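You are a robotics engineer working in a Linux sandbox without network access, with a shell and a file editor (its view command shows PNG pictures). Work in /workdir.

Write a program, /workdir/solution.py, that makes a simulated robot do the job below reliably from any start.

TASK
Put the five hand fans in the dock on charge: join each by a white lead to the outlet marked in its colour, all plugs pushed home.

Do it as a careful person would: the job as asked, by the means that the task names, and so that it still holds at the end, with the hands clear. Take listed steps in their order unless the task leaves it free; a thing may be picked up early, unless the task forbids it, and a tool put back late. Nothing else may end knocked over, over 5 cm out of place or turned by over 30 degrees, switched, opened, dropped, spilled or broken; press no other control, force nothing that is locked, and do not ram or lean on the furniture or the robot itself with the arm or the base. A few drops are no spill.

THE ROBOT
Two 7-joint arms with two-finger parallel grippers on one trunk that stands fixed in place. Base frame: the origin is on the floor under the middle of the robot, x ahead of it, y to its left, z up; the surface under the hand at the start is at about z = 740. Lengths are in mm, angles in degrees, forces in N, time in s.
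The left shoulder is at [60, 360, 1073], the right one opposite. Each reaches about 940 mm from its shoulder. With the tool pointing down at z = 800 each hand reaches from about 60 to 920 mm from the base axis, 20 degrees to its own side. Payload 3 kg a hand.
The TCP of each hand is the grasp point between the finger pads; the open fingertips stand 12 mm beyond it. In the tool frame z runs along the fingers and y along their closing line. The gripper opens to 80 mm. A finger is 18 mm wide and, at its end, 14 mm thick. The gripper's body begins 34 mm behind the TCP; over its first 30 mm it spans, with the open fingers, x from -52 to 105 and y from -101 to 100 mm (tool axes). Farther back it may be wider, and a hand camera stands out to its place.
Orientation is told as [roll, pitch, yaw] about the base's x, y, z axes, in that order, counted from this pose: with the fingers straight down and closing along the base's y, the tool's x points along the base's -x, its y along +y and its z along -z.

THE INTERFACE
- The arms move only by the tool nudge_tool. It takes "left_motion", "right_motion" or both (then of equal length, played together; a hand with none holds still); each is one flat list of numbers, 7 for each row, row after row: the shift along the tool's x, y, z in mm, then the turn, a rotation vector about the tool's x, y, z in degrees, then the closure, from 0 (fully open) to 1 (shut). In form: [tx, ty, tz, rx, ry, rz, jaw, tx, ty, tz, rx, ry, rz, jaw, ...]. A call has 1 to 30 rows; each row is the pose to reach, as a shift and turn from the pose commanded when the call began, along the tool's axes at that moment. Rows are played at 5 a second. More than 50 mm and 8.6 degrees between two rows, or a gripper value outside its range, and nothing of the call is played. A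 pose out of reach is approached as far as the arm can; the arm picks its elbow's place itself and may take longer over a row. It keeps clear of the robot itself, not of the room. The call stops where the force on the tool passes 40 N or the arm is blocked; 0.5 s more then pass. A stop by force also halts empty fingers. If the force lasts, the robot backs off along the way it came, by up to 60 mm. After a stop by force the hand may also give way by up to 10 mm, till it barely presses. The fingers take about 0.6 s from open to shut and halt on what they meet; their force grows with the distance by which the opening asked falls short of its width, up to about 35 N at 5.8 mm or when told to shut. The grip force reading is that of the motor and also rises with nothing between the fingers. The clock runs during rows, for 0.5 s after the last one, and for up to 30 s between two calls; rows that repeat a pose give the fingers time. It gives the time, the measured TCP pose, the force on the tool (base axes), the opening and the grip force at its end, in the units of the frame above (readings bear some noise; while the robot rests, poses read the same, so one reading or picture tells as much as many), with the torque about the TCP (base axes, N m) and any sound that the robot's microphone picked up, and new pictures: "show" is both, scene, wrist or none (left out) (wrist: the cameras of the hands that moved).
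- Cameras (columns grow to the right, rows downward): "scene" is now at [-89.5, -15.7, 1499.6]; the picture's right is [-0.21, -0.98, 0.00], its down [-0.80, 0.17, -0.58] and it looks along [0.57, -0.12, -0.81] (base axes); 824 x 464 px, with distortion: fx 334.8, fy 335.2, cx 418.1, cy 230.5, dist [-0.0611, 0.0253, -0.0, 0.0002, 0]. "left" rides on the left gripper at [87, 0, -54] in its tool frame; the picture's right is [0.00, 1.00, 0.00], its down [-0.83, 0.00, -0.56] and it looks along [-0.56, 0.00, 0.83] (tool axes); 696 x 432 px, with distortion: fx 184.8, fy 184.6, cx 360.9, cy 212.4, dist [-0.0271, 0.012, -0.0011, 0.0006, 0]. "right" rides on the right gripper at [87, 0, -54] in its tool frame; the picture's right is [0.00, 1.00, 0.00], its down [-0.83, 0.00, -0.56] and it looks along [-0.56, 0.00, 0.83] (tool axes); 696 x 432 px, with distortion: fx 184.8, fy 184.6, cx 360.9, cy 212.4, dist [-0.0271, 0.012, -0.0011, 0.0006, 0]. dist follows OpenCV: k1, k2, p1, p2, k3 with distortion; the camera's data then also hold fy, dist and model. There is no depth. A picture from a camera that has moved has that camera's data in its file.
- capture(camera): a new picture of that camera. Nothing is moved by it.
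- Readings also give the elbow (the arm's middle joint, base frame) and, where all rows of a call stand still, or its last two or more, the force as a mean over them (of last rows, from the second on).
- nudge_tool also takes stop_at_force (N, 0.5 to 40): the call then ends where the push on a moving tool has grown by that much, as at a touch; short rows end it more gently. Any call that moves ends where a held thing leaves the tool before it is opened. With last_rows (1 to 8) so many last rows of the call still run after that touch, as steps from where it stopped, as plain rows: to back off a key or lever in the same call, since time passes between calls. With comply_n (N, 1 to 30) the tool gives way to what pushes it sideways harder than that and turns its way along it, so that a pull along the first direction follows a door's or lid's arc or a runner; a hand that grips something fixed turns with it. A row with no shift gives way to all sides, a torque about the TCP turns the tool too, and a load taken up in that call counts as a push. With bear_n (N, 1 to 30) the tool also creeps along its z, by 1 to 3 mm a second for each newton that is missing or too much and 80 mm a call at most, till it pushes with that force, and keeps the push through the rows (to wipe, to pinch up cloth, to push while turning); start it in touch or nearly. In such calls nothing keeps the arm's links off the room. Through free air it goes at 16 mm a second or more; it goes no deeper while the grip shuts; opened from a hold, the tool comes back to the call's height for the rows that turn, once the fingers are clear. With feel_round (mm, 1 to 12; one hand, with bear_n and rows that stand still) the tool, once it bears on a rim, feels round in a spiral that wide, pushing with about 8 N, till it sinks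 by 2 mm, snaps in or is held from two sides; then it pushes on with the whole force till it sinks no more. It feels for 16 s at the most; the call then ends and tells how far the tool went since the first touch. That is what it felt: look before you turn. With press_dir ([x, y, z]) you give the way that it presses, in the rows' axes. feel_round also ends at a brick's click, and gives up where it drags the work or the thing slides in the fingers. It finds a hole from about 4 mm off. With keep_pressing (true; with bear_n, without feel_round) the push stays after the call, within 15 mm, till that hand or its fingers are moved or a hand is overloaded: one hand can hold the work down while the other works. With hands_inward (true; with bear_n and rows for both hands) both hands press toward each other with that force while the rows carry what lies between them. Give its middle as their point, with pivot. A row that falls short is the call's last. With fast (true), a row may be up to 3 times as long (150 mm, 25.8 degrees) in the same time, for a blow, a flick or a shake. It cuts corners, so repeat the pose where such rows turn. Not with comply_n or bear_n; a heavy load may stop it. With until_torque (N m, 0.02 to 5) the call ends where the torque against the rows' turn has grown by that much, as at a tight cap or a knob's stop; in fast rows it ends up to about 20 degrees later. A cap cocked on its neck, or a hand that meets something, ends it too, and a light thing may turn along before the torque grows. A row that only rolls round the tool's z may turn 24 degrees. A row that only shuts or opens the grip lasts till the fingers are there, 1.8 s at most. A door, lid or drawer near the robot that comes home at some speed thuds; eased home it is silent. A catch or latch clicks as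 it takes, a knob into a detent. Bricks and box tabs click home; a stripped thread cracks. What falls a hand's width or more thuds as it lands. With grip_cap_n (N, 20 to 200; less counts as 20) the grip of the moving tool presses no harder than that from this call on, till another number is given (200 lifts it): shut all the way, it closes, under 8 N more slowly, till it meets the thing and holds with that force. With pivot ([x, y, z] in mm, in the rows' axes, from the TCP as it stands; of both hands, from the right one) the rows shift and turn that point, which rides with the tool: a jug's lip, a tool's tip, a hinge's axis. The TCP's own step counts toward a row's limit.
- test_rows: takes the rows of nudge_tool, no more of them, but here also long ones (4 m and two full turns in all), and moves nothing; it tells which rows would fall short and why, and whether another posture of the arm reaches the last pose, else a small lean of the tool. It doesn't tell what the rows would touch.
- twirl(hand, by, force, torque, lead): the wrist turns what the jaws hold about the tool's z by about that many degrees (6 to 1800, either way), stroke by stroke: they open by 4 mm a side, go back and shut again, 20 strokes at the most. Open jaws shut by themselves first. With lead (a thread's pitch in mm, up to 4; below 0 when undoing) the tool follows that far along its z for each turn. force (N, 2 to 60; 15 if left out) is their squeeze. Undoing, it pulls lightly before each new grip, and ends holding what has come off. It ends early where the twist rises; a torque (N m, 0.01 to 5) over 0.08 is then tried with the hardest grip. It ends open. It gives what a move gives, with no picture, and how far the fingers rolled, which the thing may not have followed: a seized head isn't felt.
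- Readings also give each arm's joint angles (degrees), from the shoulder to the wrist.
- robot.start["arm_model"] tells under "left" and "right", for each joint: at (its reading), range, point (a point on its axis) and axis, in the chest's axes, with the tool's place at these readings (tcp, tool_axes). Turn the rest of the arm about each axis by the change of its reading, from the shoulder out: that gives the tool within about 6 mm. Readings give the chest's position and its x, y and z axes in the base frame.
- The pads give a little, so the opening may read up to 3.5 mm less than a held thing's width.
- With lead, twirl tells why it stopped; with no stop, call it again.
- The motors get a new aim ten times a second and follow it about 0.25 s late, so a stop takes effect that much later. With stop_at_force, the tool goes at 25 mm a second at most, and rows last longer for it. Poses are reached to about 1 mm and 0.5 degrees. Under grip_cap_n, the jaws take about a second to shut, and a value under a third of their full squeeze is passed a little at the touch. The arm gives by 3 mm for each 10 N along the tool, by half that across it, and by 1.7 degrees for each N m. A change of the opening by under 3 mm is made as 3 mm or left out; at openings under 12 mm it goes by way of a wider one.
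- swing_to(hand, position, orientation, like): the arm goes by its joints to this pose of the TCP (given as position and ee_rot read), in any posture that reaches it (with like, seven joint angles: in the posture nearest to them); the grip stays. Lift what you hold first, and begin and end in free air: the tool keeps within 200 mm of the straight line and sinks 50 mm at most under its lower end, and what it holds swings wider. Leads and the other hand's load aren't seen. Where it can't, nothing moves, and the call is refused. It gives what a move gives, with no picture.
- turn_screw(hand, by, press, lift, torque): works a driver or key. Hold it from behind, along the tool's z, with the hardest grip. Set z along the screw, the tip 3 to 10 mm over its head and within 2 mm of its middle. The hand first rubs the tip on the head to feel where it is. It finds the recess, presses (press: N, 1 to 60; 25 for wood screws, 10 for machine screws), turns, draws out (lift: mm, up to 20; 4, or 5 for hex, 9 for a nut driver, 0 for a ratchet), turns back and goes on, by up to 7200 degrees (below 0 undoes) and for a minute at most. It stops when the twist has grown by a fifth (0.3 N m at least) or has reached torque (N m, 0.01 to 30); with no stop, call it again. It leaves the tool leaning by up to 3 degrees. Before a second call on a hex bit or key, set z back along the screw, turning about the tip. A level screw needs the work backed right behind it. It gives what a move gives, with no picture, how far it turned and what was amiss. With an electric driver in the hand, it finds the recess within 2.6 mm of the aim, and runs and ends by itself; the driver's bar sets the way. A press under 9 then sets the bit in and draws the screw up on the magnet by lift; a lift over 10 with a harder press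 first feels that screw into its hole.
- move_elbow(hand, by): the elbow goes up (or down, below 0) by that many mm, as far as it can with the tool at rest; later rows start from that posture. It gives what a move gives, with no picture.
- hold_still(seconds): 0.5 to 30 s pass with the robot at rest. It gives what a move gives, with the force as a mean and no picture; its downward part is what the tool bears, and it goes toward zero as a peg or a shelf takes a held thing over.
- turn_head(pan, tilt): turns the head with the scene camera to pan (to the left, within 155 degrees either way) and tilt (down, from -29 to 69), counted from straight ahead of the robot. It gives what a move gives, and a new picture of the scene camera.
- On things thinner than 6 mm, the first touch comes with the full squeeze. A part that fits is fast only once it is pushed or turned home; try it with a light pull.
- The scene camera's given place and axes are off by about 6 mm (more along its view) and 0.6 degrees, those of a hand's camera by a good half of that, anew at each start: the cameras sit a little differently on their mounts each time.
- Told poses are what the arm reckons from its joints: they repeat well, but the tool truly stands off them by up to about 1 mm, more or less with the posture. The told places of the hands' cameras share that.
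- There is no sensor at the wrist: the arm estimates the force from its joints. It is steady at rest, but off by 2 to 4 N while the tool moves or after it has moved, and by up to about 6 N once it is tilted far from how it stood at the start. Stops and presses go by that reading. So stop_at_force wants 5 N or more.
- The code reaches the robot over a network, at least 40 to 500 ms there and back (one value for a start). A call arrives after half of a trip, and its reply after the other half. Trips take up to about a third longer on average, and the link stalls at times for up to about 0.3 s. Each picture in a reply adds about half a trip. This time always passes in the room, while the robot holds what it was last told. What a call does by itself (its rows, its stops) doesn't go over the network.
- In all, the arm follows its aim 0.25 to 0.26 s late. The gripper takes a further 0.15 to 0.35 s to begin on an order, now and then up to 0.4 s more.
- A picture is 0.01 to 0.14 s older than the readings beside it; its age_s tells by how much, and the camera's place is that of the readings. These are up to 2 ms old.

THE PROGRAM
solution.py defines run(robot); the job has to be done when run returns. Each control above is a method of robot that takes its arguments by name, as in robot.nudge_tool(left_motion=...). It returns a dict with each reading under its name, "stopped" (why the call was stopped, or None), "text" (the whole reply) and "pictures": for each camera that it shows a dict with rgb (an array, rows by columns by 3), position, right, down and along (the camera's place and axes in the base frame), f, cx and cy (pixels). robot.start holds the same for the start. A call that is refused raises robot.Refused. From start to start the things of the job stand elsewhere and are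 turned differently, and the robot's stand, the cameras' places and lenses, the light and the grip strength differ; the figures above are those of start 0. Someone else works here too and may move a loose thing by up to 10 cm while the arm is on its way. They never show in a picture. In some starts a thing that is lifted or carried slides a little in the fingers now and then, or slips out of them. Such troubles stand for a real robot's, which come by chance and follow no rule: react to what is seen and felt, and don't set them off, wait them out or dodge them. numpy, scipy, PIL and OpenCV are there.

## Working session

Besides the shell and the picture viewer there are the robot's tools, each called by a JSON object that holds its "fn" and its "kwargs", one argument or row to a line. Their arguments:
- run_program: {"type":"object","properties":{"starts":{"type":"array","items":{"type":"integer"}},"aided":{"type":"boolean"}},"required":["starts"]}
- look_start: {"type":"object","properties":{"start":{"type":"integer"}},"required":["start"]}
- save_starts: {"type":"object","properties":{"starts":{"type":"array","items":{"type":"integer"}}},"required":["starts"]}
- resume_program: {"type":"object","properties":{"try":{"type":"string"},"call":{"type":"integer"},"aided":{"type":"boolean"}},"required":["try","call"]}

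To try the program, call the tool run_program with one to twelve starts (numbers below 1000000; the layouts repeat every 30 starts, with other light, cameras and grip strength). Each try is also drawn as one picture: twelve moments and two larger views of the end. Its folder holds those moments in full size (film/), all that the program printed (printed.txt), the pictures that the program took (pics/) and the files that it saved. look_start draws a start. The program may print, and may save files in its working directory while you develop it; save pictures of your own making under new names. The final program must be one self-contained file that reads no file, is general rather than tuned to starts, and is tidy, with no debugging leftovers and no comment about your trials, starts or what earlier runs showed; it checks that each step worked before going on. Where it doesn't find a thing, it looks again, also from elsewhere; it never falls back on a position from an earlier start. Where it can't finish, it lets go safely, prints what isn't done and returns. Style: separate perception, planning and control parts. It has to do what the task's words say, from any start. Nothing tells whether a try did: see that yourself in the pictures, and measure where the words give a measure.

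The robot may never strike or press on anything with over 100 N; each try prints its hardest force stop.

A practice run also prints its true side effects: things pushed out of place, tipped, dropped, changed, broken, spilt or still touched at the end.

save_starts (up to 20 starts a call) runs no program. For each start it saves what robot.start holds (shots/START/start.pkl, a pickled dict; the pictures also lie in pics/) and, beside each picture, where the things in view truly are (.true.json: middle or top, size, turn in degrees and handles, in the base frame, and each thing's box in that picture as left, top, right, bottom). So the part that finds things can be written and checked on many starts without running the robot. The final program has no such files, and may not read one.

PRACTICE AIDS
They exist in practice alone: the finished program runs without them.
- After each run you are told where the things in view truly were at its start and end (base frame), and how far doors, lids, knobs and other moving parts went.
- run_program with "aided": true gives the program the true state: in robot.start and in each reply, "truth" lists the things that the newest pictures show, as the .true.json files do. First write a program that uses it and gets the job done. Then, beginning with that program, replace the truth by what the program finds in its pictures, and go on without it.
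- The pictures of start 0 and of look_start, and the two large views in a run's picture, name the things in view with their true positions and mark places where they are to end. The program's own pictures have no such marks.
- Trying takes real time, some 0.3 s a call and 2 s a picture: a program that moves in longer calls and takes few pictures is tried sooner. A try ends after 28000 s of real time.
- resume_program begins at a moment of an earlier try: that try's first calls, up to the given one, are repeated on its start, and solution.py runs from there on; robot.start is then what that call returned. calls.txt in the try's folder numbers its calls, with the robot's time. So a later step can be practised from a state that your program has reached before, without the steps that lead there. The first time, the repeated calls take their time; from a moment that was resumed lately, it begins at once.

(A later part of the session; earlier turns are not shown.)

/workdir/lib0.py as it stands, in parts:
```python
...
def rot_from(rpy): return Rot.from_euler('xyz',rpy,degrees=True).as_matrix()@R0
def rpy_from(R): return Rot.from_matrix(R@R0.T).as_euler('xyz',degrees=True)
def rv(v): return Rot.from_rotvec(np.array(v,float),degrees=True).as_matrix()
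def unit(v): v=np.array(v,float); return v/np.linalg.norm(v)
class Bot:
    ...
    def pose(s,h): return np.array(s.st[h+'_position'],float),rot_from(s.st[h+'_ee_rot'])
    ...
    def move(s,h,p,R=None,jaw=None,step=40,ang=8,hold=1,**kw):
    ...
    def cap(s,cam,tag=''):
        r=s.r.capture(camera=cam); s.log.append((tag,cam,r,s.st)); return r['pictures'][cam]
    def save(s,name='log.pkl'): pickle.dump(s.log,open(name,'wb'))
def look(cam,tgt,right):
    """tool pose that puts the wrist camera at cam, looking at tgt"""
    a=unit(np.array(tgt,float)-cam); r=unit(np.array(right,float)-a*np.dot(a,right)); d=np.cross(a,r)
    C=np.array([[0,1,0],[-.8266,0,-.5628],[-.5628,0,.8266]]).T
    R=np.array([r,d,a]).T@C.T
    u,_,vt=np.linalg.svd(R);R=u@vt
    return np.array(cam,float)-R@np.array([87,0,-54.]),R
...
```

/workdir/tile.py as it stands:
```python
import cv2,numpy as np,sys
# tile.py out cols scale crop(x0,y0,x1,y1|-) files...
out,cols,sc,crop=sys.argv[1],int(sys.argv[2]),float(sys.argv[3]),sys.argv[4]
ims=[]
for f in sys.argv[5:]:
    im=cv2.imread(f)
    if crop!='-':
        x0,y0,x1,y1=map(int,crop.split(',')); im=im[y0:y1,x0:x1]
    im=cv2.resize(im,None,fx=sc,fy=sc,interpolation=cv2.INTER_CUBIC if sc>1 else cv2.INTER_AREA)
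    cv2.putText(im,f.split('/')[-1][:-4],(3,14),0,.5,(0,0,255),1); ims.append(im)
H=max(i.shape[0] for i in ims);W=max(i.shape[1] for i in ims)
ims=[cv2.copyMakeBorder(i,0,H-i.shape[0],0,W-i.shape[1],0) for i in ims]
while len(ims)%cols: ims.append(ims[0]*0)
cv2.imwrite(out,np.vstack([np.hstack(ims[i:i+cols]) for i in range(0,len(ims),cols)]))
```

View /workdir/v/m.png

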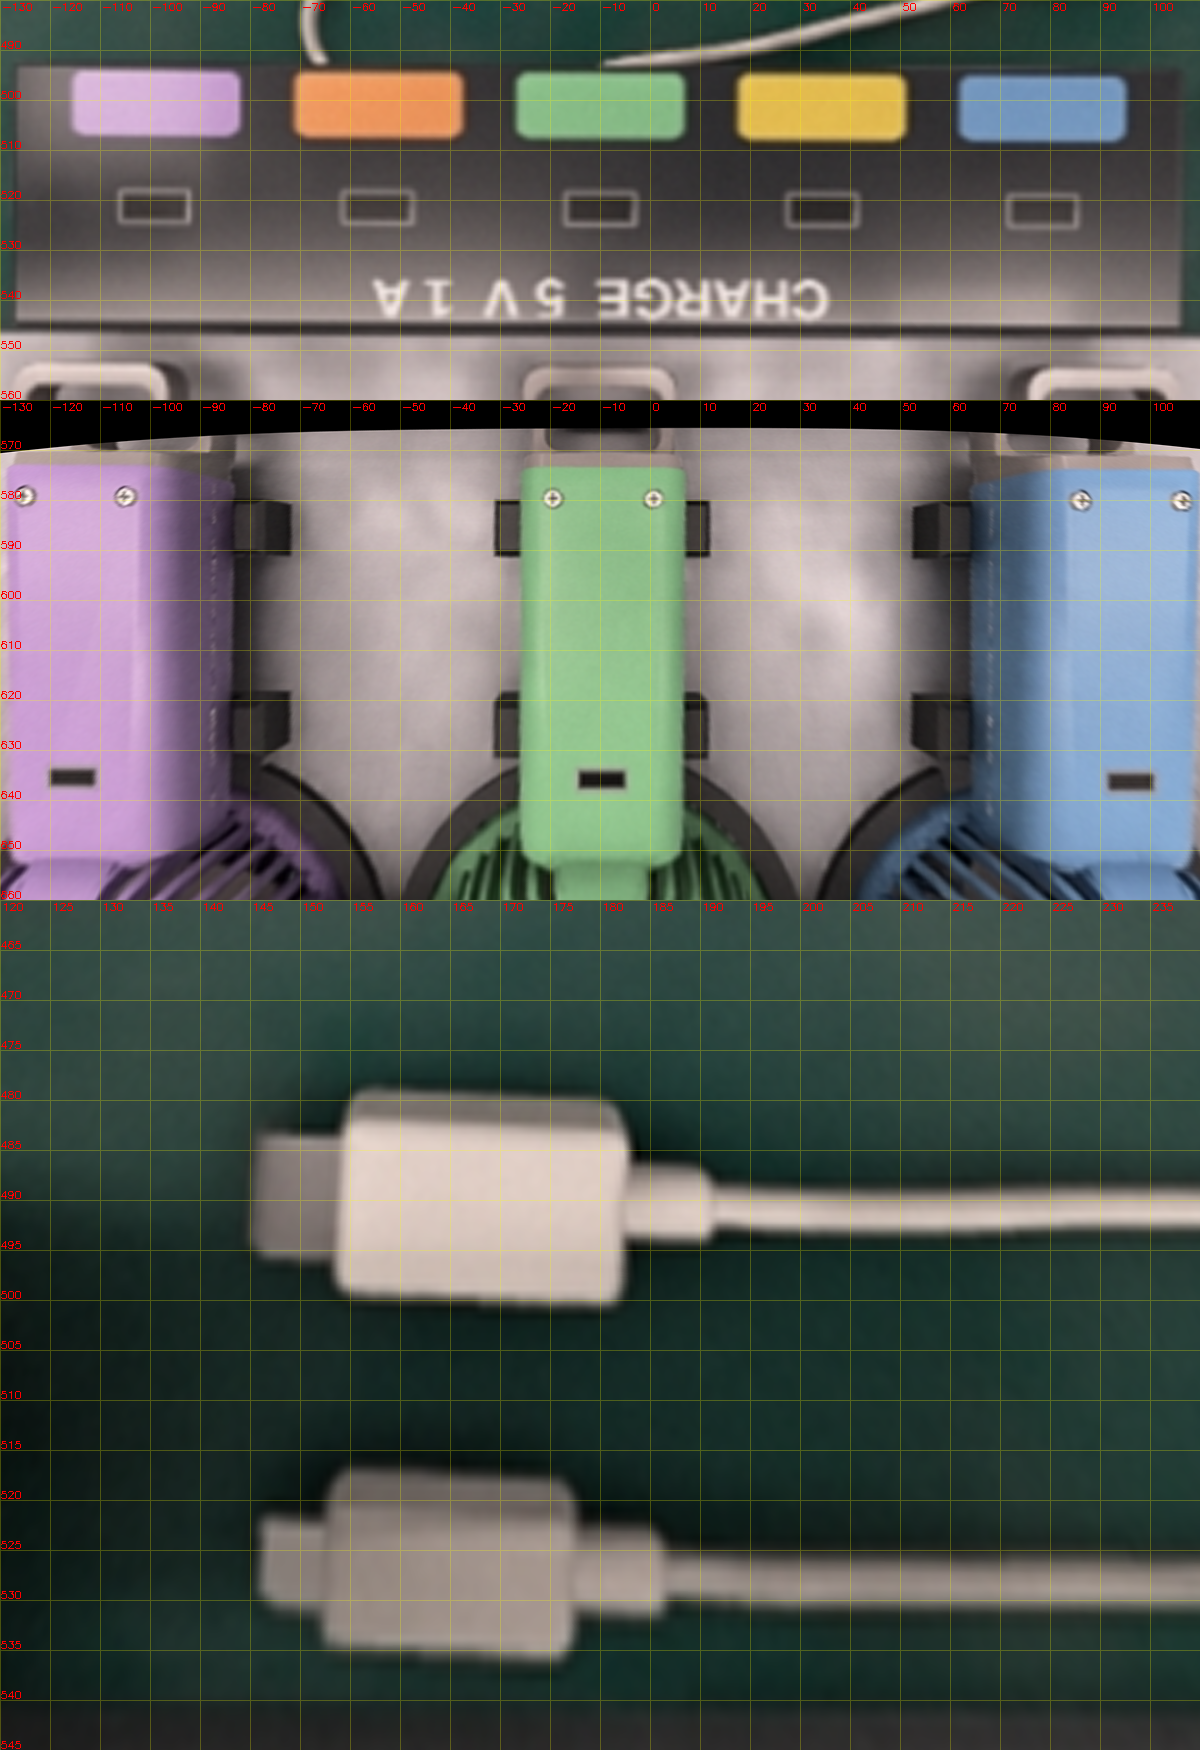

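```bash
cd /workdir; cat >> lib0.py <<'E'
def tool_for(t,n,a):
    a=np.radians(a); t=unit(t); n=unit(n); z=-np.cos(a)*n+np.sin(a)*t; x=np.sin(a)*n+np.cos(a)*t
    return np.array([x,np.cross(z,x),z]).T
def brief(r,h):
    return f"t={r['t']} p={r[h+'_position']} rot={r[h+'_ee_rot']} F={r[h+'_contact_force']} M={r[h+'_moment']} w={r[h+'_grip_width']} ff={r[h+'_finger_force']} "+' | '.join(l for l in r['text'].split('\n') if not l.startswith(('left','right','chest','head','t:','stops so','pictures')))
def near(truth,name,p):
    c=[x for x in truth if x['name']==name]; return min(c,key=lambda x:np.linalg.norm(np.array(x['centre'])-p))
E
cat > solution.py <<'E'
exec(open('/workdir/lib0.py').read())
def run(robot):
    b=Bot(robot); h='left'; up=np.array([0,0,1.])
    b.move('right',[550,-400,1050],rot_from([0,0,0]))
    P=near(robot.start['truth'],'large plug',[431,252,744]); y=np.radians(P['yaw']); t=np.array([-np.sin(y),np.cos(y),0])
    R=tool_for(t,up,45); tcp=np.array(P['centre'],float)+t*(-4); tcp[2]=756
    b.move(h,tcp+[0,0,120],R,jaw=1-27/80)
    r=b.move(h,tcp+[0,0,15],R); b.cap(h,'pre'); print(brief(r,h))
    r=b.move(h,tcp+[0,0,-5],R,step=3,stop_at_force=6); print('touch',brief(r,h))
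    r=b.move(h,b.pose(h)[0]+[0,0,2],R); print(brief(r,h)); b.cap(h,'down')
    r=b.move(h,b.pose(h)[0],R,jaw=1,hold=3); print(brief(r,h)); b.cap(h,'closed')
    p=b.pose(h)[0]
    r=b.move(h,p+[0,0,100],R); print(brief(r,h)); b.cap(h,'lifted'); b.cap('scene','lifted')
    R=tool_for([0,0,-1],[-1,0,0],45)
    r=b.move(h,[510,82,870],R); print(brief(r,h)); b.cap(h,'over'); b.cap('scene','over')
    r=b.move(h,[510,82,815],R); print(brief(r,h)); b.cap(h,'over2')
    p,Rr=look(np.array([500,-130,860.]),[500,82,815],[1,0,0]); print(p,rpy_from(Rr))
    b.move('right',[520,-300,1000],rot_from([0,0,0]))
    p,Rr=look(np.array([510,-150,850.]),[510,82,930],[-1,0,0]); print(p,rpy_from(Rr))
    b.save()
E
```

```text
(no output)
```

{"fn": "run_program", "kwargs": {
  "starts": [1],
  "aided": true
}}

```text
start 1: the program ran to its end; ended at 22 s after 18 calls; force stops 0; side effects: charging lead2 a is still touched; picture: runs/006_start1/film.png
truly, at the start (base frame, mm): white lead middle [512.0, 276.0, 742.0]; large plug middle [489.0, 167.0, 744.0], turned 178.0 degrees; small plug middle [527.0, 166.0, 744.0], turned 178.0 degrees; white lead middle [392.0, 355.0, 742.0]; large plug middle [431.0, 252.0, 744.0], turned -149.0 degrees; small plug middle [464.0, 271.0, 744.0], turned -149.0 degrees; white lead middle [457.0, 0.0, 742.0]; large plug middle [414.0, 100.0, 744.0], turned 19.0 degrees; small plug middle [450.0, 113.0, 744.0], turned 19.0 degrees; white lead middle [508.0, -308.0, 742.0]; large plug middle [488.0, -199.0, 744.0], turned 0.0 degrees; small plug middle [526.0, -198.0, 744.0], turned 0.0 degrees; white lead middle [434.0, -386.0, 742.0]; large plug middle [406.0, -278.0, 744.0], turned 5.0 degrees; small plug middle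 [444.0, -275.0, 744.0], turned 5.0 degrees; yellow hand fan middle [647.0, 210.0, 769.0], turned -90.0 degrees
truly, at the end (base frame, mm): white lead middle [512.0, 275.0, 742.0]; large plug middle [489.0, 167.0, 744.0], turned 178.0 degrees; small plug middle [527.0, 166.0, 744.0], turned 178.0 degrees; white lead middle [572.0, 134.0, 789.0]; large plug middle [522.0, 83.0, 811.0], turned 89.0 degrees; small plug middle [492.0, 240.0, 750.0], turned 27.0 degrees; white lead middle [457.0, 0.0, 742.0]; large plug middle [414.0, 100.0, 744.0], turned 19.0 degrees; small plug middle [450.0, 113.0, 744.0], turned 19.0 degrees; white lead middle [508.0, -308.0, 742.0]; large plug middle [488.0, -199.0, 744.0], turned 0.0 degrees; small plug middle [526.0, -198.0, 744.0], turned 0.0 degrees; white lead middle [434.0, -386.0, 742.0]; large plug middle [406.0, -278.0, 744.0], turned 5.0 degrees; small plug middle [444.0, -275.0, 744.0], turned 5.0 degrees; blue hand fan middle [647.0, 100.0, 769.0], turned -90.0 degrees
t=7.1 p=[428.7, 255.5, 771.1] rot=[-0.3, 45.2, 121.1] F=[-1.5, 1.2, -1.1] M=[0.0, -0.28, 0.06] w=26.8 ff=0.2 
STOP stopped in row 7 (left hand): the force on the tool changed by as much as was asked; the commanded pose now lies on the row's line, as far along as the tool got
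touch t=9.3 p=[428.6, 255.1, 754.9] rot=[-0.2, 45.1, 120.6] F=[-2.3, 1.8, -0.6] M=[-0.09, -0.14, 0.15] w=26.8 ff=0.1 stopped in row 7 (left hand): the force on the tool changed by as much as was asked; the commanded pose now lies on the row's line, as far along as the tool got
t=10.4 p=[429.8, 255.0, 757.1] rot=[0.4, 44.8, 121.5] F=[-0.7, 0.0, -1.9] M=[-0.12, -0.11, 0.05] w=26.8 ff=0.0 
t=12.0 p=[429.7, 255.1, 757.1] rot=[-0.2, 45.1, 120.6] F=[-1.3, 1.4, -1.8] M=[-0.28, -0.17, 0.09] w=16.1 ff=27.8 
t=13.6 p=[429.1, 255.0, 856.8] rot=[-0.5, 44.7, 121.0] F=[-1.0, 1.4, -2.8] M=[-0.34, -0.06, 0.06] w=16.1 ff=27.7 
t=18.4 p=[509.5, 81.4, 870.4] rot=[-0.5, -45.1, 0.1] F=[-0.8, 1.8, -0.8] M=[-0.02, 0.16, -0.07] w=16.1 ff=28.2 
t=19.9 p=[509.6, 82.6, 814.6] rot=[0.1, -44.9, -0.3] F=[-1.2, 1.5, -1.0] M=[-0.08, 0.03, 0.02] w=16.1 ff=28.4 
[500.         -47.06216916 799.94738794] [180.         67.7345333  90.       ]
[510.         -75.04962728 919.7670526 ] [ 1.27222187e-14 -7.47761700e+01  9.00000000e+01]
```

```bash
cd /workdir/runs/006_start1/pics; python3 /workdir/tile.py /workdir/v/m.png 3 1.35 150,60,600,380 $(ls 0*png | grep -v ^000) ../film/11*; cat ../calls.txt | tr '\n' ';'
```

```text
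1 1.6 s nudge_tool;2 5.6 s nudge_tool;3 7.1 s nudge_tool;4 7.2 s capture;5 9.3 s nudge_tool;6 10.4 s nudge_tool;7 10.5 s capture;8 12.0 s nudge_tool;9 12.1 s capture;10 13.6 s nudge_tool;11 13.7 s capture;12 13.9 s capture;13 18.4 s nudge_tool;14 18.5 s capture;15 18.6 s capture;16 19.9 s nudge_tool;17 20.0 s capture;18 21.5 s nudge_tool;
```

View /workdir/v/m.png

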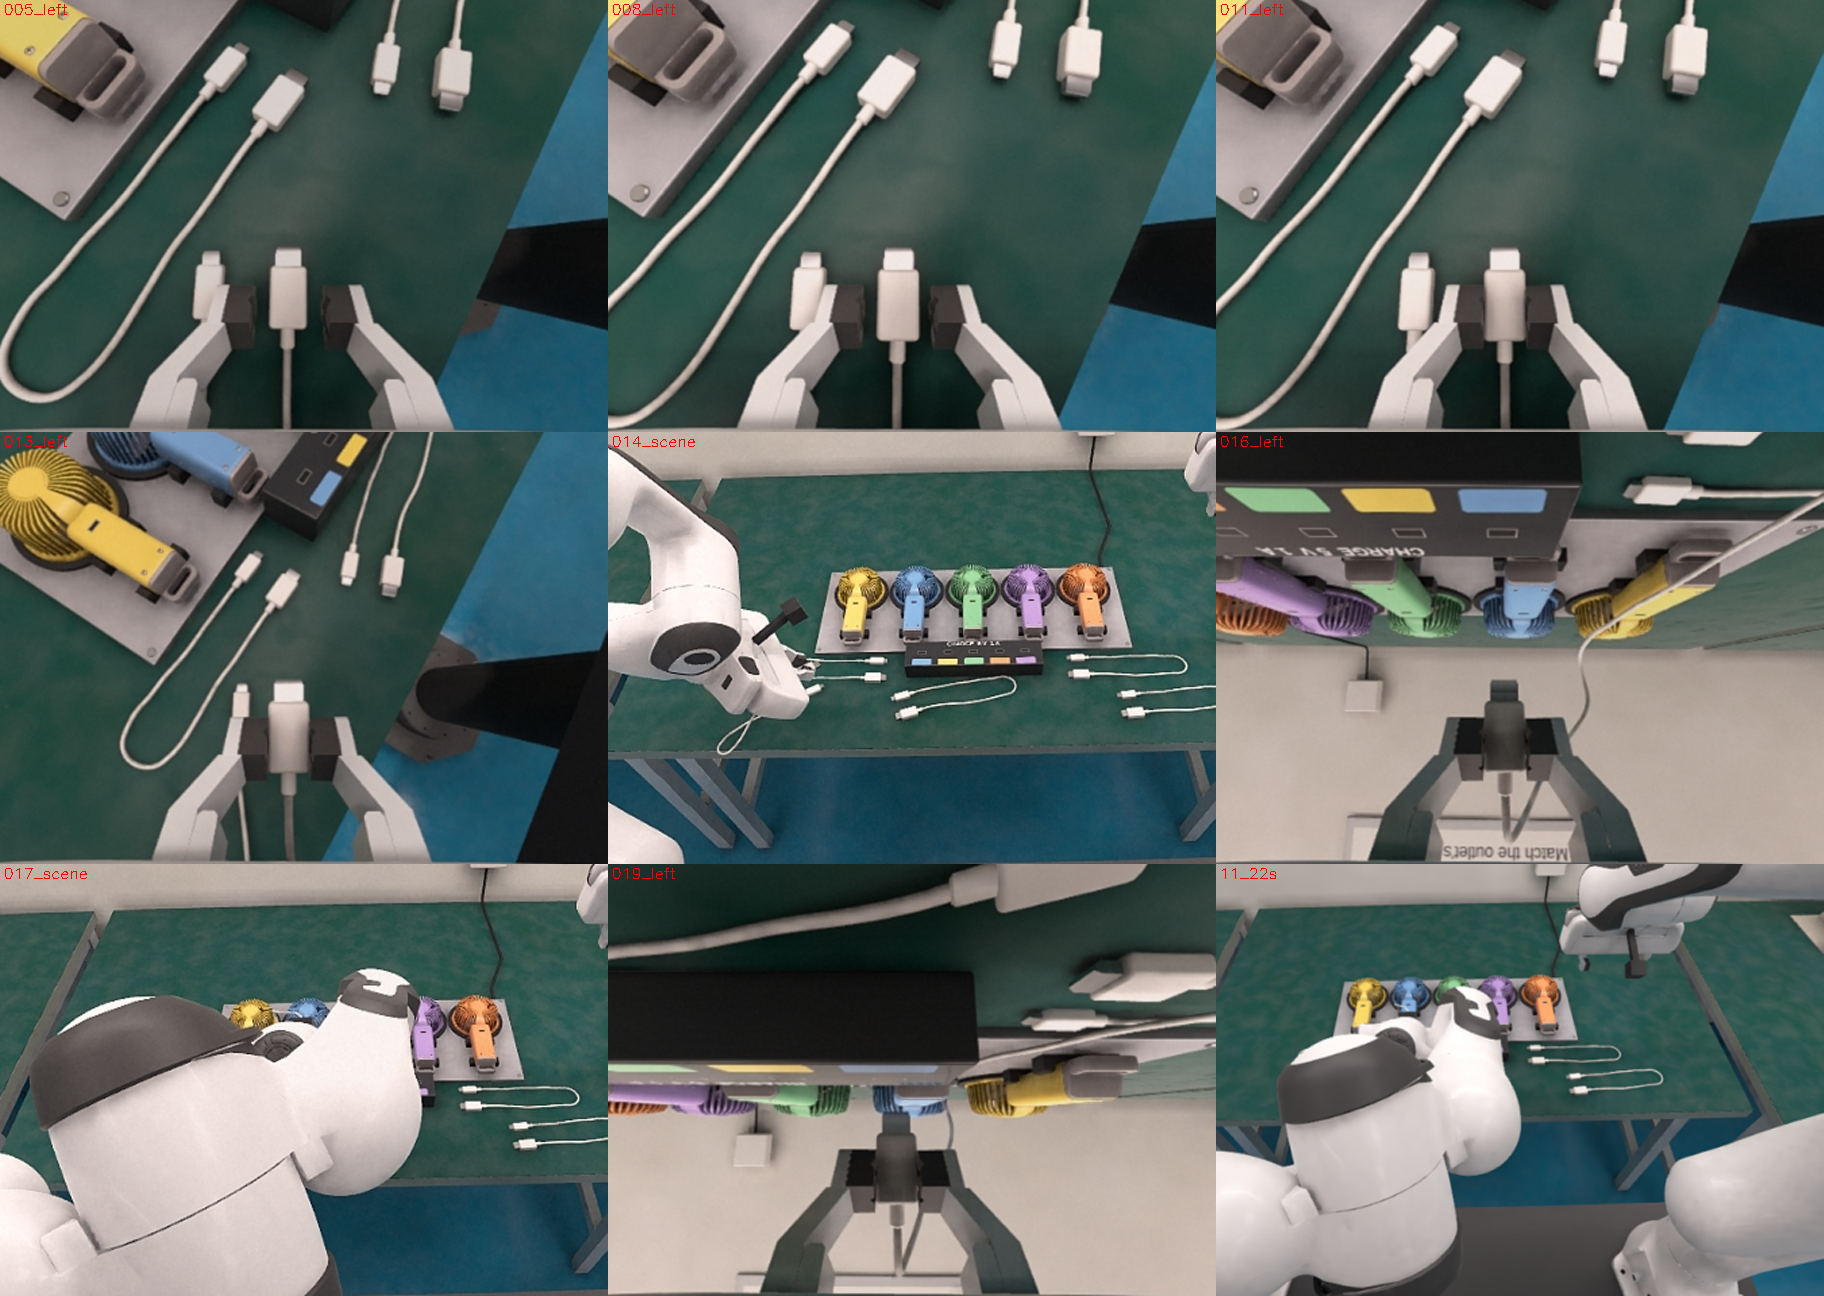

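```bash
cd /workdir; cat > solution.py <<'E'
exec(open('/workdir/lib0.py').read())
def run(robot):
    b=Bot(robot); h='left'; b.jaw[h]=1
    r=robot.turn_head(pan=0,tilt=10); b.log.append(('poster','scene',r,r))
    R=tool_for([0,0,-1],[-1,0,0],45)
    def tr():
        r=robot.capture(camera=h); x=near(r['truth'],'large plug',b.pose(h)[0]); print('   ',x); b.log.append(('x',h,r,b.st))
    tr()
    r=b.move(h,[508.6,81.5,803],R); print(brief(r,h)); tr()
    for i in range(10):
        r=b.move(h,[508.6,81.5,803-2*i],R,hold=2); print(brief(r,h))
        if r[h+'_contact_force'][2]>20: break
    tr()
    b.save()
E
```

```text
(no output)
```

{"fn": "resume_program", "kwargs": {
  "try": "runs/006_start1",
  "call": 18,
  "aided": true
}}

```text
start 1: the program ran to its end; ended at 31 s after 10 calls; force stops 0; side effects: charging lead2 a is still touched; picture: runs/007_start1/film.png
truly, at the start (base frame, mm): white lead middle [512.0, 276.0, 742.0]; large plug middle [489.0, 167.0, 744.0], turned 178.0 degrees; small plug middle [527.0, 166.0, 744.0], turned 178.0 degrees; white lead middle [392.0, 355.0, 742.0]; large plug middle [431.0, 252.0, 744.0], turned -149.0 degrees; small plug middle [464.0, 271.0, 744.0], turned -149.0 degrees; white lead middle [457.0, 0.0, 742.0]; large plug middle [414.0, 100.0, 744.0], turned 19.0 degrees; small plug middle [450.0, 113.0, 744.0], turned 19.0 degrees; white lead middle [508.0, -308.0, 742.0]; large plug middle [488.0, -199.0, 744.0], turned 0.0 degrees; small plug middle [526.0, -198.0, 744.0], turned 0.0 degrees; white lead middle [434.0, -386.0, 742.0]; large plug middle [406.0, -278.0, 744.0], turned 5.0 degrees; small plug middle [444.0, -275.0, 744.0], turned 5.0 degrees; yellow hand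 fan middle [647.0, 210.0, 769.0], turned -90.0 degrees
truly, at the end (base frame, mm): white lead middle [512.0, 275.0, 742.0]; large plug middle [489.0, 167.0, 744.0], turned 178.0 degrees; small plug middle [527.0, 166.0, 744.0], turned 178.0 degrees; white lead middle [570.0, 136.0, 785.0]; large plug middle [521.0, 81.0, 797.0], turned 90.0 degrees; small plug middle [495.0, 242.0, 750.0], turned 36.0 degrees; white lead middle [457.0, 0.0, 742.0]; large plug middle [414.0, 100.0, 744.0], turned 19.0 degrees; small plug middle [450.0, 113.0, 744.0], turned 19.0 degrees; white lead middle [508.0, -308.0, 742.0]; large plug middle [488.0, -199.0, 744.0], turned 0.0 degrees; small plug middle [526.0, -198.0, 744.0], turned 0.0 degrees; white lead middle [434.0, -386.0, 742.0]; large plug middle [406.0, -278.0, 744.0], turned 5.0 degrees; small plug middle [444.0, -275.0, 744.0], turned 5.0 degrees; blue hand fan middle [647.0, 100.0, 769.0], turned -90.0 degrees
    {'name': 'large plug', 'centre': [522.0, 83.0, 811.0], 'size': [17.0, 9.0, 46.0], 'yaw': 89.0, 'tilt': 1, 'foot_top_z': [788.0, 835.0]}
t=24.4 p=[508.5, 81.5, 803.0] rot=[0.2, -44.9, 0.2] F=[0.7, -0.1, 0.5] M=[0.06, 0.21, 0.04] w=16.1 ff=27.2 
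    {'name': 'large plug', 'centre': [521.0, 82.0, 800.0], 'size': [17.0, 9.0, 46.0], 'yaw': 90.0, 'tilt': 1, 'foot_top_z': [777.0, 823.0]}
t=25.8 p=[508.9, 80.4, 802.8] rot=[0.1, -44.8, -0.2] F=[-2.4, 1.8, -1.2] M=[-0.22, -0.15, -0.06] w=16.1 ff=28.4 
t=27.0 p=[508.9, 81.7, 801.4] rot=[0.0, -45.3, -0.1] F=[-1.1, 1.0, -1.8] M=[-0.04, -0.06, 0.04] w=16.1 ff=28.2 
t=28.2 p=[508.5, 81.6, 800.1] rot=[0.0, -44.9, 0.4] F=[-1.8, 1.0, 3.2] M=[-0.07, 0.01, 0.09] w=16.1 ff=28.1 
t=29.5 p=[508.3, 81.7, 800.0] rot=[0.1, -45.2, -0.1] F=[-1.9, 1.0, 10.2] M=[-0.01, -0.13, -0.05] w=16.1 ff=27.7 
t=30.7 p=[507.7, 80.8, 799.6] rot=[0.2, -45.5, -0.1] F=[-3.1, 0.1, 23.1] M=[0.14, -0.07, -0.03] w=16.1 ff=27.8 
    {'name': 'large plug', 'centre': [521.0, 81.0, 797.0], 'size': [17.0, 9.0, 46.0], 'yaw': 90.0, 'tilt': 1, 'foot_top_z': [774.0, 820.0]}
```

```bash
cd /workdir; python3 tile.py v/m.png 1 2 200,0,650,250 runs/007_start1/pics/*scene.png; ls runs/007_start1/pics/*png; cat runs/007_start1/calls.txt | tail -11 | tr '\n' ';'
cat > solution.py <<'E'
exec(open('/workdir/lib0.py').read())
def run(robot):
    b=Bot(robot); h='left'; b.jaw[h]=1
    R=b.pose(h)[1]
    def tr():
        r=robot.capture(camera=h); x=near(r['truth'],'large plug',b.pose(h)[0]); print('   ',x); b.log.append(('x',h,r,b.st))
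    def sh(d,n=1,hold=1,**kw):
        v=R.T@np.array(d,float); rows=[]
        for i in list(range(1,n+1))+[n]*hold: rows+=[float(x) for x in v*i/n]+[0,0,0,1]
        b.st=robot.nudge_tool(left_motion=rows,**kw); print(d,brief(b.st,h))
    print(brief(b.st,h))
    for d in [[0,0,0],[0,0,0],[.3,0,0],[.3,0,0],[.3,0,0],[.3,0,0],[-.3,0,0],[-.3,0,0],[-.6,0,0],[0,.3,0],[0,.3,0],[0,.3,0],[0,-.3,0],[0,-.6,0],[0,0,10],[0,0,-10],[0,0,0]]: sh(d)
    sh([0,0,0],hold=2,bear_n=15,feel_round=3,press_dir=[float(x) for x in R.T@[0,0,-1]]); tr()
    b.save()
E
```

```text
runs/007_start1/pics/023_scene.png
runs/007_start1/pics/024_left.png
runs/007_start1/pics/026_left.png
runs/007_start1/pics/033_left.png
18 21.5 s nudge_tool;19 23.1 s turn_head;20 23.3 s capture;21 24.4 s nudge_tool;22 24.5 s capture;23 25.8 s nudge_tool;24 27.0 s nudge_tool;25 28.2 s nudge_tool;26 29.5 s nudge_tool;27 30.7 s nudge_tool;28 30.8 s capture;
```

View /workdir/v/m.png

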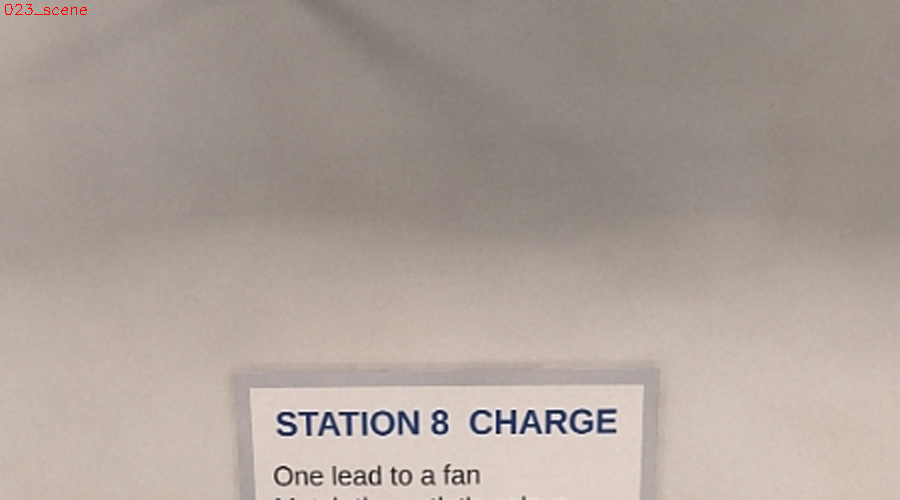

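```bash
cd /workdir; python3 tile.py v/m.png 1 1.5 280,170,580,330 runs/007_start1/pics/*scene.png
```

```text
(no output)
```

View /workdir/v/m.png

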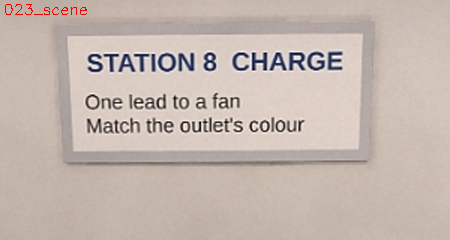

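{"fn": "resume_program", "kwargs": {
  "try": "runs/007_start1",
  "call": 22,
  "aided": true
}}

```text
start 1: the program ran to its end; ended at 48 s after 19 calls; force stops 0; side effects: charging lead2 a is still touched; picture: runs/008_start1/film.png
truly, at the start (base frame, mm): white lead middle [512.0, 276.0, 742.0]; large plug middle [489.0, 167.0, 744.0], turned 178.0 degrees; small plug middle [527.0, 166.0, 744.0], turned 178.0 degrees; white lead middle [392.0, 355.0, 742.0]; large plug middle [431.0, 252.0, 744.0], turned -149.0 degrees; small plug middle [464.0, 271.0, 744.0], turned -149.0 degrees; white lead middle [457.0, 0.0, 742.0]; large plug middle [414.0, 100.0, 744.0], turned 19.0 degrees; small plug middle [450.0, 113.0, 744.0], turned 19.0 degrees; white lead middle [508.0, -308.0, 742.0]; large plug middle [488.0, -199.0, 744.0], turned 0.0 degrees; small plug middle [526.0, -198.0, 744.0], turned 0.0 degrees; white lead middle [434.0, -386.0, 742.0]; large plug middle [406.0, -278.0, 744.0], turned 5.0 degrees; small plug middle [444.0, -275.0, 744.0], turned 5.0 degrees; yellow hand fan middle [647.0, 210.0, 769.0], turned -90.0 degrees
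truly, at the end (base frame, mm): white lead middle [512.0, 275.0, 742.0]; large plug middle [489.0, 167.0, 744.0], turned 178.0 degrees; small plug middle [527.0, 166.0, 744.0], turned 178.0 degrees; white lead middle [570.0, 137.0, 783.0]; large plug middle [520.0, 80.0, 792.0], turned 89.0 degrees; small plug middle [496.0, 243.0, 750.0], turned 34.0 degrees; white lead middle [457.0, 0.0, 742.0]; large plug middle [414.0, 100.0, 744.0], turned 19.0 degrees; small plug middle [450.0, 113.0, 744.0], turned 19.0 degrees; white lead middle [508.0, -308.0, 742.0]; large plug middle [488.0, -199.0, 744.0], turned 0.0 degrees; small plug middle [526.0, -198.0, 744.0], turned 0.0 degrees; white lead middle [434.0, -386.0, 742.0]; large plug middle [406.0, -278.0, 744.0], turned 5.0 degrees; small plug middle [444.0, -275.0, 744.0], turned 5.0 degrees; blue hand fan middle [647.0, 100.0, 769.0], turned -90.0 degrees
t=25.6 p=[508.5, 81.3, 802.9] rot=[0.1, -44.9, 0.2] F=[0.7, 0.0, 0.5] M=[0.07, 0.25, 0.03] w=16.1 ff=28.6 
[0, 0, 0] t=26.6 p=[508.5, 81.4, 802.9] rot=[0.1, -44.9, 0.2] F=[0.7, 0.0, 0.5] M=[0.07, 0.24, 0.04] w=16.1 ff=28.5 
[0.3, 0, 0] t=27.6 p=[508.5, 81.3, 802.9] rot=[0.1, -44.9, 0.2] F=[-0.9, 0.7, -0.8] M=[0.06, 0.1, -0.1] w=16.1 ff=27.8 
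[0.3, 0, 0] t=28.7 p=[509.6, 81.4, 803.0] rot=[0.1, -44.9, 0.2] F=[-0.7, 0.4, -0.6] M=[0.06, 0.14, 0.0] w=16.1 ff=28.2 
[0.3, 0, 0] t=29.7 p=[509.6, 81.4, 803.0] rot=[0.1, -44.9, 0.2] F=[-0.8, 0.3, -0.5] M=[0.07, 0.14, -0.01] w=16.1 ff=28.1 
[0.3, 0, 0] t=30.7 p=[509.6, 81.5, 803.0] rot=[0.1, -44.9, 0.2] F=[-0.7, 0.3, -0.5] M=[0.07, 0.13, 0.01] w=16.1 ff=27.9 
[-0.3, 0, 0] t=31.8 p=[509.6, 81.4, 803.0] rot=[0.1, -44.9, 0.2] F=[-0.7, 0.3, -0.6] M=[0.07, 0.13, -0.01] w=16.1 ff=28.1 
[-0.3, 0, 0] t=32.8 p=[509.6, 81.5, 803.0] rot=[0.1, -44.9, 0.2] F=[-0.8, 0.3, -0.5] M=[0.07, 0.13, 0.01] w=16.1 ff=27.6 
[-0.6, 0, 0] t=33.8 p=[508.6, 81.4, 802.7] rot=[0.1, -44.9, 0.2] F=[-1.3, 0.0, -1.2] M=[0.12, -0.01, -0.02] w=16.1 ff=28.2 
[0, 0.3, 0] t=34.8 p=[508.5, 81.4, 802.7] rot=[0.1, -44.9, 0.2] F=[-1.2, 0.1, -1.2] M=[0.11, 0.03, -0.02] w=16.1 ff=28.0 
[0, 0.3, 0] t=35.9 p=[508.5, 81.4, 802.7] rot=[0.1, -44.9, 0.2] F=[-1.2, 0.0, -1.1] M=[0.11, 0.0, -0.02] w=16.1 ff=28.5 
[0, 0.3, 0] t=36.9 p=[508.5, 81.4, 802.8] rot=[0.1, -44.9, 0.2] F=[-1.3, 0.1, -1.1] M=[0.14, 0.02, -0.01] w=16.1 ff=27.9 
[0, -0.3, 0] t=37.9 p=[508.5, 81.4, 802.7] rot=[0.1, -44.9, 0.2] F=[-1.2, 0.1, -1.1] M=[0.12, 0.03, -0.02] w=16.1 ff=28.0 
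[0, -0.6, 0] t=38.9 p=[508.5, 81.4, 802.8] rot=[0.1, -44.9, 0.2] F=[-1.3, 0.1, -1.2] M=[0.1, 0.01, -0.02] w=16.1 ff=28.0 
[0, 0, 10] t=39.9 p=[508.5, 81.5, 813.3] rot=[0.1, -44.9, 0.2] F=[-0.4, 1.9, -2.9] M=[0.05, -0.09, -0.32] w=16.1 ff=27.6 
[0, 0, -10] t=41.0 p=[508.6, 81.4, 803.9] rot=[0.1, -44.9, 0.2] F=[-1.2, 1.5, -1.8] M=[-0.05, 0.08, -0.08] w=16.1 ff=28.1 
[0, 0, 0] t=42.0 p=[508.7, 81.3, 803.9] rot=[0.1, -44.9, 0.2] F=[-1.1, 1.5, -1.9] M=[-0.04, 0.06, -0.07] w=16.1 ff=27.9 
[0, 0, 0] t=47.5 p=[506.9, 80.2, 795.0] rot=[-0.5, -46.9, 0.2] F=[-1.1, 1.2, 0.9] M=[-0.06, 0.06, -0.05] w=16.1 ff=28.1 the left tool went since the first touch: [-1.6, -1.1, -5.3] | stopped in row 3 (left hand): it sank and bears again, or is held from two sides; the commanded pose is now the measured one
    {'name': 'large plug', 'centre': [520.0, 80.0, 792.0], 'size': [17.0, 9.0, 46.0], 'yaw': 89.0, 'tilt': 1, 'foot_top_z': [769.0, 815.0]}
```

```bash
cd /workdir
cat > solution.py <<'E'
exec(open('/workdir/lib0.py').read())
def run(robot):
    b=Bot(robot); h='left'; b.jaw[h]=1
    R=b.pose(h)[1]
    def tr():
        r=robot.capture(camera=h); x=near(r['truth'],'large plug',b.pose(h)[0]); print('   ',x['centre'],x['yaw'],x['tilt'],x['foot_top_z']); b.log.append(('x',h,r,b.st))
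    def sh(d,n=1,hold=1,jaw=1,**kw):
        v=R.T@np.array(d,float); rows=[]
        for i in list(range(1,n+1))+[n]*hold: rows+=[float(x) for x in v*i/n]+[0,0,0,jaw]
        b.st=robot.nudge_tool(left_motion=rows,**kw); print(d,brief(b.st,h))
    for i in range(10):
        sh([0,0,-1.5],hold=2)
        if b.st['left_contact_force'][2]>28: break
    tr()
    for i in range(14):
        sh([0,0,2],hold=2)
    tr()
    b.save()
E
```

```text
(no output)
```

{"fn": "resume_program", "kwargs": {
  "try": "runs/008_start1",
  "call": 41,
  "aided": true
}}

```text
start 1: the program ran to its end; ended at 77 s after 26 calls; force stops 0; side effects: charging lead2 a is still touched; picture: runs/009_start1/film.png
truly, at the start (base frame, mm): white lead middle [512.0, 276.0, 742.0]; large plug middle [489.0, 167.0, 744.0], turned 178.0 degrees; small plug middle [527.0, 166.0, 744.0], turned 178.0 degrees; white lead middle [392.0, 355.0, 742.0]; large plug middle [431.0, 252.0, 744.0], turned -149.0 degrees; small plug middle [464.0, 271.0, 744.0], turned -149.0 degrees; white lead middle [457.0, 0.0, 742.0]; large plug middle [414.0, 100.0, 744.0], turned 19.0 degrees; small plug middle [450.0, 113.0, 744.0], turned 19.0 degrees; white lead middle [508.0, -308.0, 742.0]; large plug middle [488.0, -199.0, 744.0], turned 0.0 degrees; small plug middle [526.0, -198.0, 744.0], turned 0.0 degrees; white lead middle [434.0, -386.0, 742.0]; large plug middle [406.0, -278.0, 744.0], turned 5.0 degrees; small plug middle [444.0, -275.0, 744.0], turned 5.0 degrees; yellow hand fan middle [647.0, 210.0, 769.0], turned -90.0 degrees
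truly, at the end (base frame, mm): white lead middle [512.0, 275.0, 742.0]; large plug middle [489.0, 167.0, 744.0], turned 178.0 degrees; small plug middle [527.0, 166.0, 744.0], turned 178.0 degrees; white lead middle [569.0, 133.0, 789.0]; large plug middle [520.0, 80.0, 807.0], turned 90.0 degrees; small plug middle [487.0, 236.0, 750.0], turned 138.0 degrees; white lead middle [457.0, 0.0, 742.0]; large plug middle [414.0, 100.0, 744.0], turned 19.0 degrees; small plug middle [450.0, 113.0, 744.0], turned 19.0 degrees; white lead middle [508.0, -308.0, 742.0]; large plug middle [488.0, -199.0, 744.0], turned 0.0 degrees; small plug middle [526.0, -198.0, 744.0], turned 0.0 degrees; white lead middle [434.0, -386.0, 742.0]; large plug middle [406.0, -278.0, 744.0], turned 5.0 degrees; small plug middle [444.0, -275.0, 744.0], turned 5.0 degrees; blue hand fan middle [647.0, 100.0, 769.0], turned -90.0 degrees
47.3, 0.4] F=[-1.0, 0.2, 9.1] M=[-0.08, -0.16, 0.04] w=16.1 ff=28.2 
[0, 0, -1.5] t=55.0 p=[506.9, 80.4, 790.7] rot=[-0.7, -47.4, 0.4] F=[-1.0, 0.2, 12.1] M=[-0.08, -0.18, 0.02] w=16.1 ff=28.4 
[0, 0, -1.5] t=56.3 p=[506.8, 80.4, 790.6] rot=[-0.5, -47.4, 0.3] F=[-1.3, 0.6, 14.6] M=[-0.07, -0.23, 0.04] w=16.1 ff=27.8 
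[0, 0, -1.5] t=57.5 p=[506.8, 80.2, 790.4] rot=[-0.5, -47.6, 0.3] F=[-1.4, -0.2, 19.6] M=[-0.07, -0.28, 0.02] w=16.1 ff=28.1 
[0, 0, -1.5] t=58.7 p=[506.7, 80.1, 790.3] rot=[-0.5, -47.7, 0.3] F=[-1.4, -0.2, 22.5] M=[-0.07, -0.3, 0.01] w=16.1 ff=27.6 
[0, 0, -1.5] t=59.9 p=[506.4, 79.9, 789.3] rot=[-0.5, -47.8, 0.4] F=[-1.1, -0.3, 26.0] M=[-0.11, -0.23, 0.06] w=16.1 ff=28.3 
    [520.0, 80.0, 788.0] 90.0 2 [765.0, 811.0]
[0, 0, 2] t=61.3 p=[506.5, 79.9, 789.4] rot=[-0.5, -47.6, 0.3] F=[-0.9, 0.2, 20.8] M=[-0.11, -0.16, 0.04] w=16.1 ff=27.8 
[0, 0, 2] t=62.6 p=[506.5, 79.9, 789.4] rot=[-0.5, -47.4, 0.3] F=[-0.7, 0.5, 15.6] M=[-0.11, -0.11, 0.06] w=16.1 ff=27.6 
[0, 0, 2] t=63.8 p=[506.6, 79.9, 789.5] rot=[-0.6, -47.2, 0.3] F=[-0.6, 1.2, 10.2] M=[-0.1, -0.07, 0.06] w=16.1 ff=27.8 
[0, 0, 2] t=65.0 p=[506.7, 79.9, 789.5] rot=[-0.6, -47.0, 0.3] F=[-0.5, 1.5, 5.0] M=[-0.1, 0.0, 0.07] w=16.1 ff=28.0 
[0, 0, 2] t=66.2 p=[506.7, 79.9, 789.6] rot=[-0.6, -46.9, 0.2] F=[-0.5, 1.3, -0.2] M=[-0.12, 0.06, 0.09] w=16.1 ff=27.7 
[0, 0, 2] t=67.5 p=[506.8, 79.9, 789.7] rot=[-0.6, -46.6, 0.2] F=[-2.5, 1.3, -8.4] M=[-0.14, 0.18, 0.06] w=16.1 ff=28.1 
[0, 0, 2] t=68.7 p=[507.2, 80.1, 791.9] rot=[-0.6, -46.6, 0.2] F=[-4.3, 1.4, -11.1] M=[-0.19, 0.06, -0.12] w=16.1 ff=27.7 
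[0, 0, 2] t=69.9 p=[507.3, 80.4, 797.5] rot=[-0.6, -47.0, 0.3] F=[-1.7, 0.3, 0.0] M=[-0.02, -0.1, -0.08] w=16.1 ff=27.8 heard: pop
[0, 0, 2] t=71.1 p=[506.9, 80.2, 798.5] rot=[-0.6, -46.9, 0.3] F=[-1.4, 0.9, -0.9] M=[-0.01, -0.11, -0.13] w=16.1 ff=27.3 
[0, 0, 2] t=72.3 p=[506.9, 80.3, 800.4] rot=[-0.6, -46.9, 0.3] F=[-1.0, 0.9, -1.8] M=[-0.04, 0.09, -0.17] w=16.1 ff=27.9 
[0, 0, 2] t=73.6 p=[507.1, 80.2, 802.5] rot=[-0.6, -46.9, 0.3] F=[-0.3, 1.6, -1.5] M=[-0.01, 0.1, -0.14] w=16.1 ff=28.0 
[0, 0, 2] t=74.8 p=[507.0, 80.2, 804.2] rot=[-0.6, -46.9, 0.2] F=[-1.0, 0.7, -0.7] M=[0.02, 0.04, -0.11] w=16.1 ff=28.2 
[0, 0, 2] t=76.0 p=[507.0, 80.2, 806.5] rot=[-0.6, -46.9, 0.2] F=[-0.9, 1.9, -2.0] M=[-0.05, -0.05, -0.35] w=16.1 ff=28.0 
[0, 0, 2] t=77.2 p=[507.2, 80.1, 808.4] rot=[-0.6, -46.9, 0.2] F=[-1.1, 1.5, -1.9] M=[0.02, 0.05, -0.29] w=16.1 ff=28.3 
    [520.0, 80.0, 807.0] 90.0 0 [784.0, 830.0]
```

```bash
cd /workdir; head -7 runs/009_start1/printed.txt; python3 tile.py v/m.png 2 1 - runs/009_start1/film/11*
```

```text
[0, 0, -1.5] t=48.9 p=[506.8, 80.3, 794.7] rot=[-0.7, -47.1, 0.4] F=[-1.3, 1.4, 5.2] M=[-0.15, 0.09, -0.07] w=16.1 ff=28.2 
[0, 0, -1.5] t=50.1 p=[506.8, 80.3, 794.7] rot=[-0.7, -47.2, 0.5] F=[-1.0, 1.2, 7.6] M=[-0.13, 0.06, -0.08] w=16.1 ff=27.9 
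[0, 0, -1.5] t=51.4 p=[506.8, 80.3, 794.7] rot=[-0.7, -47.3, 0.5] F=[-1.1, 1.0, 10.3] M=[-0.13, 0.01, -0.06] w=16.1 ff=28.0 
[0, 0, -1.5] t=52.6 p=[506.9, 80.4, 792.0] rot=[-0.8, -47.2, 0.5] F=[-1.6, 0.0, 8.2] M=[-0.04, -0.22, 0.02] w=16.1 ff=28.6 heard: snap
[0, 0, -1.5] t=53.8 p=[506.9, 80.4, 790.7] rot=[-0.7, -47.3, 0.4] F=[-1.0, 0.2, 9.1] M=[-0.08, -0.16, 0.04] w=16.1 ff=28.2 
[0, 0, -1.5] t=55.0 p=[506.9, 80.4, 790.7] rot=[-0.7, -47.4, 0.4] F=[-1.0, 0.2, 12.1] M=[-0.08, -0.18, 0.02] w=16.1 ff=28.4 
[0, 0, -1.5] t=56.3 p=[506.8, 80.4, 790.6] rot=[-0.5, -47.4, 0.3] F=[-1.3, 0.6, 14.6] M=[-0.07, -0.23, 0.04] w=16.1 ff=27.8 
```

```bash
cd /workdir
cat >> lib0.py <<'E'
class Arm:
    """tracks the commanded pose"""
    def __init__(s,b,h,jaw=None):
        s.b=b; s.h=h; s.sync(); s.jaw=b.jaw[h] if jaw is None else jaw
    def sync(s): s.p,s.R=s.b.pose(s.h)
    def go(s,p=None,R=None,jaw=None,step=40,ang=8,hold=1,**kw):
        p=s.p if p is None else np.array(p,float); R=s.R if R is None else R
        if jaw is not None: s.jaw=jaw
        while True:
            d=s.R.T@(p-s.p); w=Rot.from_matrix(s.R.T@R).as_rotvec(degrees=True)
            n=max(1,int(np.ceil(max(np.linalg.norm(d)/step,np.linalg.norm(w)/ang)))); m=min(n,30-hold); rows=[]
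            for i in list(range(1,m+1))+[m]*hold: rows+=list(d*i/n)+list(w*i/n)+[s.jaw]
            r=s.b.st=s.b.r.nudge_tool(**{s.h+'_motion':[float(x) for x in rows]},**kw)
            if r['stopped'] or 'bear_n' in kw: s.sync(); return r
            s.p=s.p+s.R@d*m/n; s.R=s.R@rv(w*m/n)
            if m==n: return r
    def dir(s,v): return [float(x) for x in s.R.T@np.array(v,float)]
E
cat > solution.py <<'E'
exec(open('/workdir/lib0.py').read())
def run(robot):
    b=Bot(robot); h='left'; b.jaw[h]=1; A=Arm(b,h)
    def tr():
        r=robot.capture(camera=h); x=near(r['truth'],'large plug',b.pose(h)[0]); return x['centre'],x['yaw'],x['tilt']
    R0_=rot_from([0,-45.5,0]); tip=np.array([520,80,774.]); off=np.array([507.3,80.2,799.8])-tip
    for da,dx,dy in [(0,0,0),(0,0,0),(0,.5,0),(0,1,0),(0,1.5,0),(0,-.5,0),(0,-1,0),(0,-1.5,0),(0,0,.5),(0,0,1),(0,0,1.5),(0,0,-.5),(0,0,-1),(0,0,-1.5),(4,0,0),(-4,0,0),(8,0,0),(-8,0,0),(12,0,0)]:
        Q=rv([0,da,0]); R=Q@R0_; p=tip+Q@off+[dx,dy,0]
        A.go(p+[0,0,15],R); A.go(p+[0,0,2],R,step=5); pm,Rm=b.pose(h)
        e=pm-Rm@R0_.T@off-tip
        r=A.go(p+[0,0,-16],R,step=1.5,stop_at_force=22); pm,Rm=b.pose(h); e2=pm-Rm@R0_.T@off-tip
        s='snap' in r['text']; F=r['left_contact_force']
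        r=A.go(p+[0,0,15],R,step=5)
        print(da,dx,dy,e.round(1),e2.round(1),s,F,'pop' in r['text'],tr())
E
```

```text
(no output)
```

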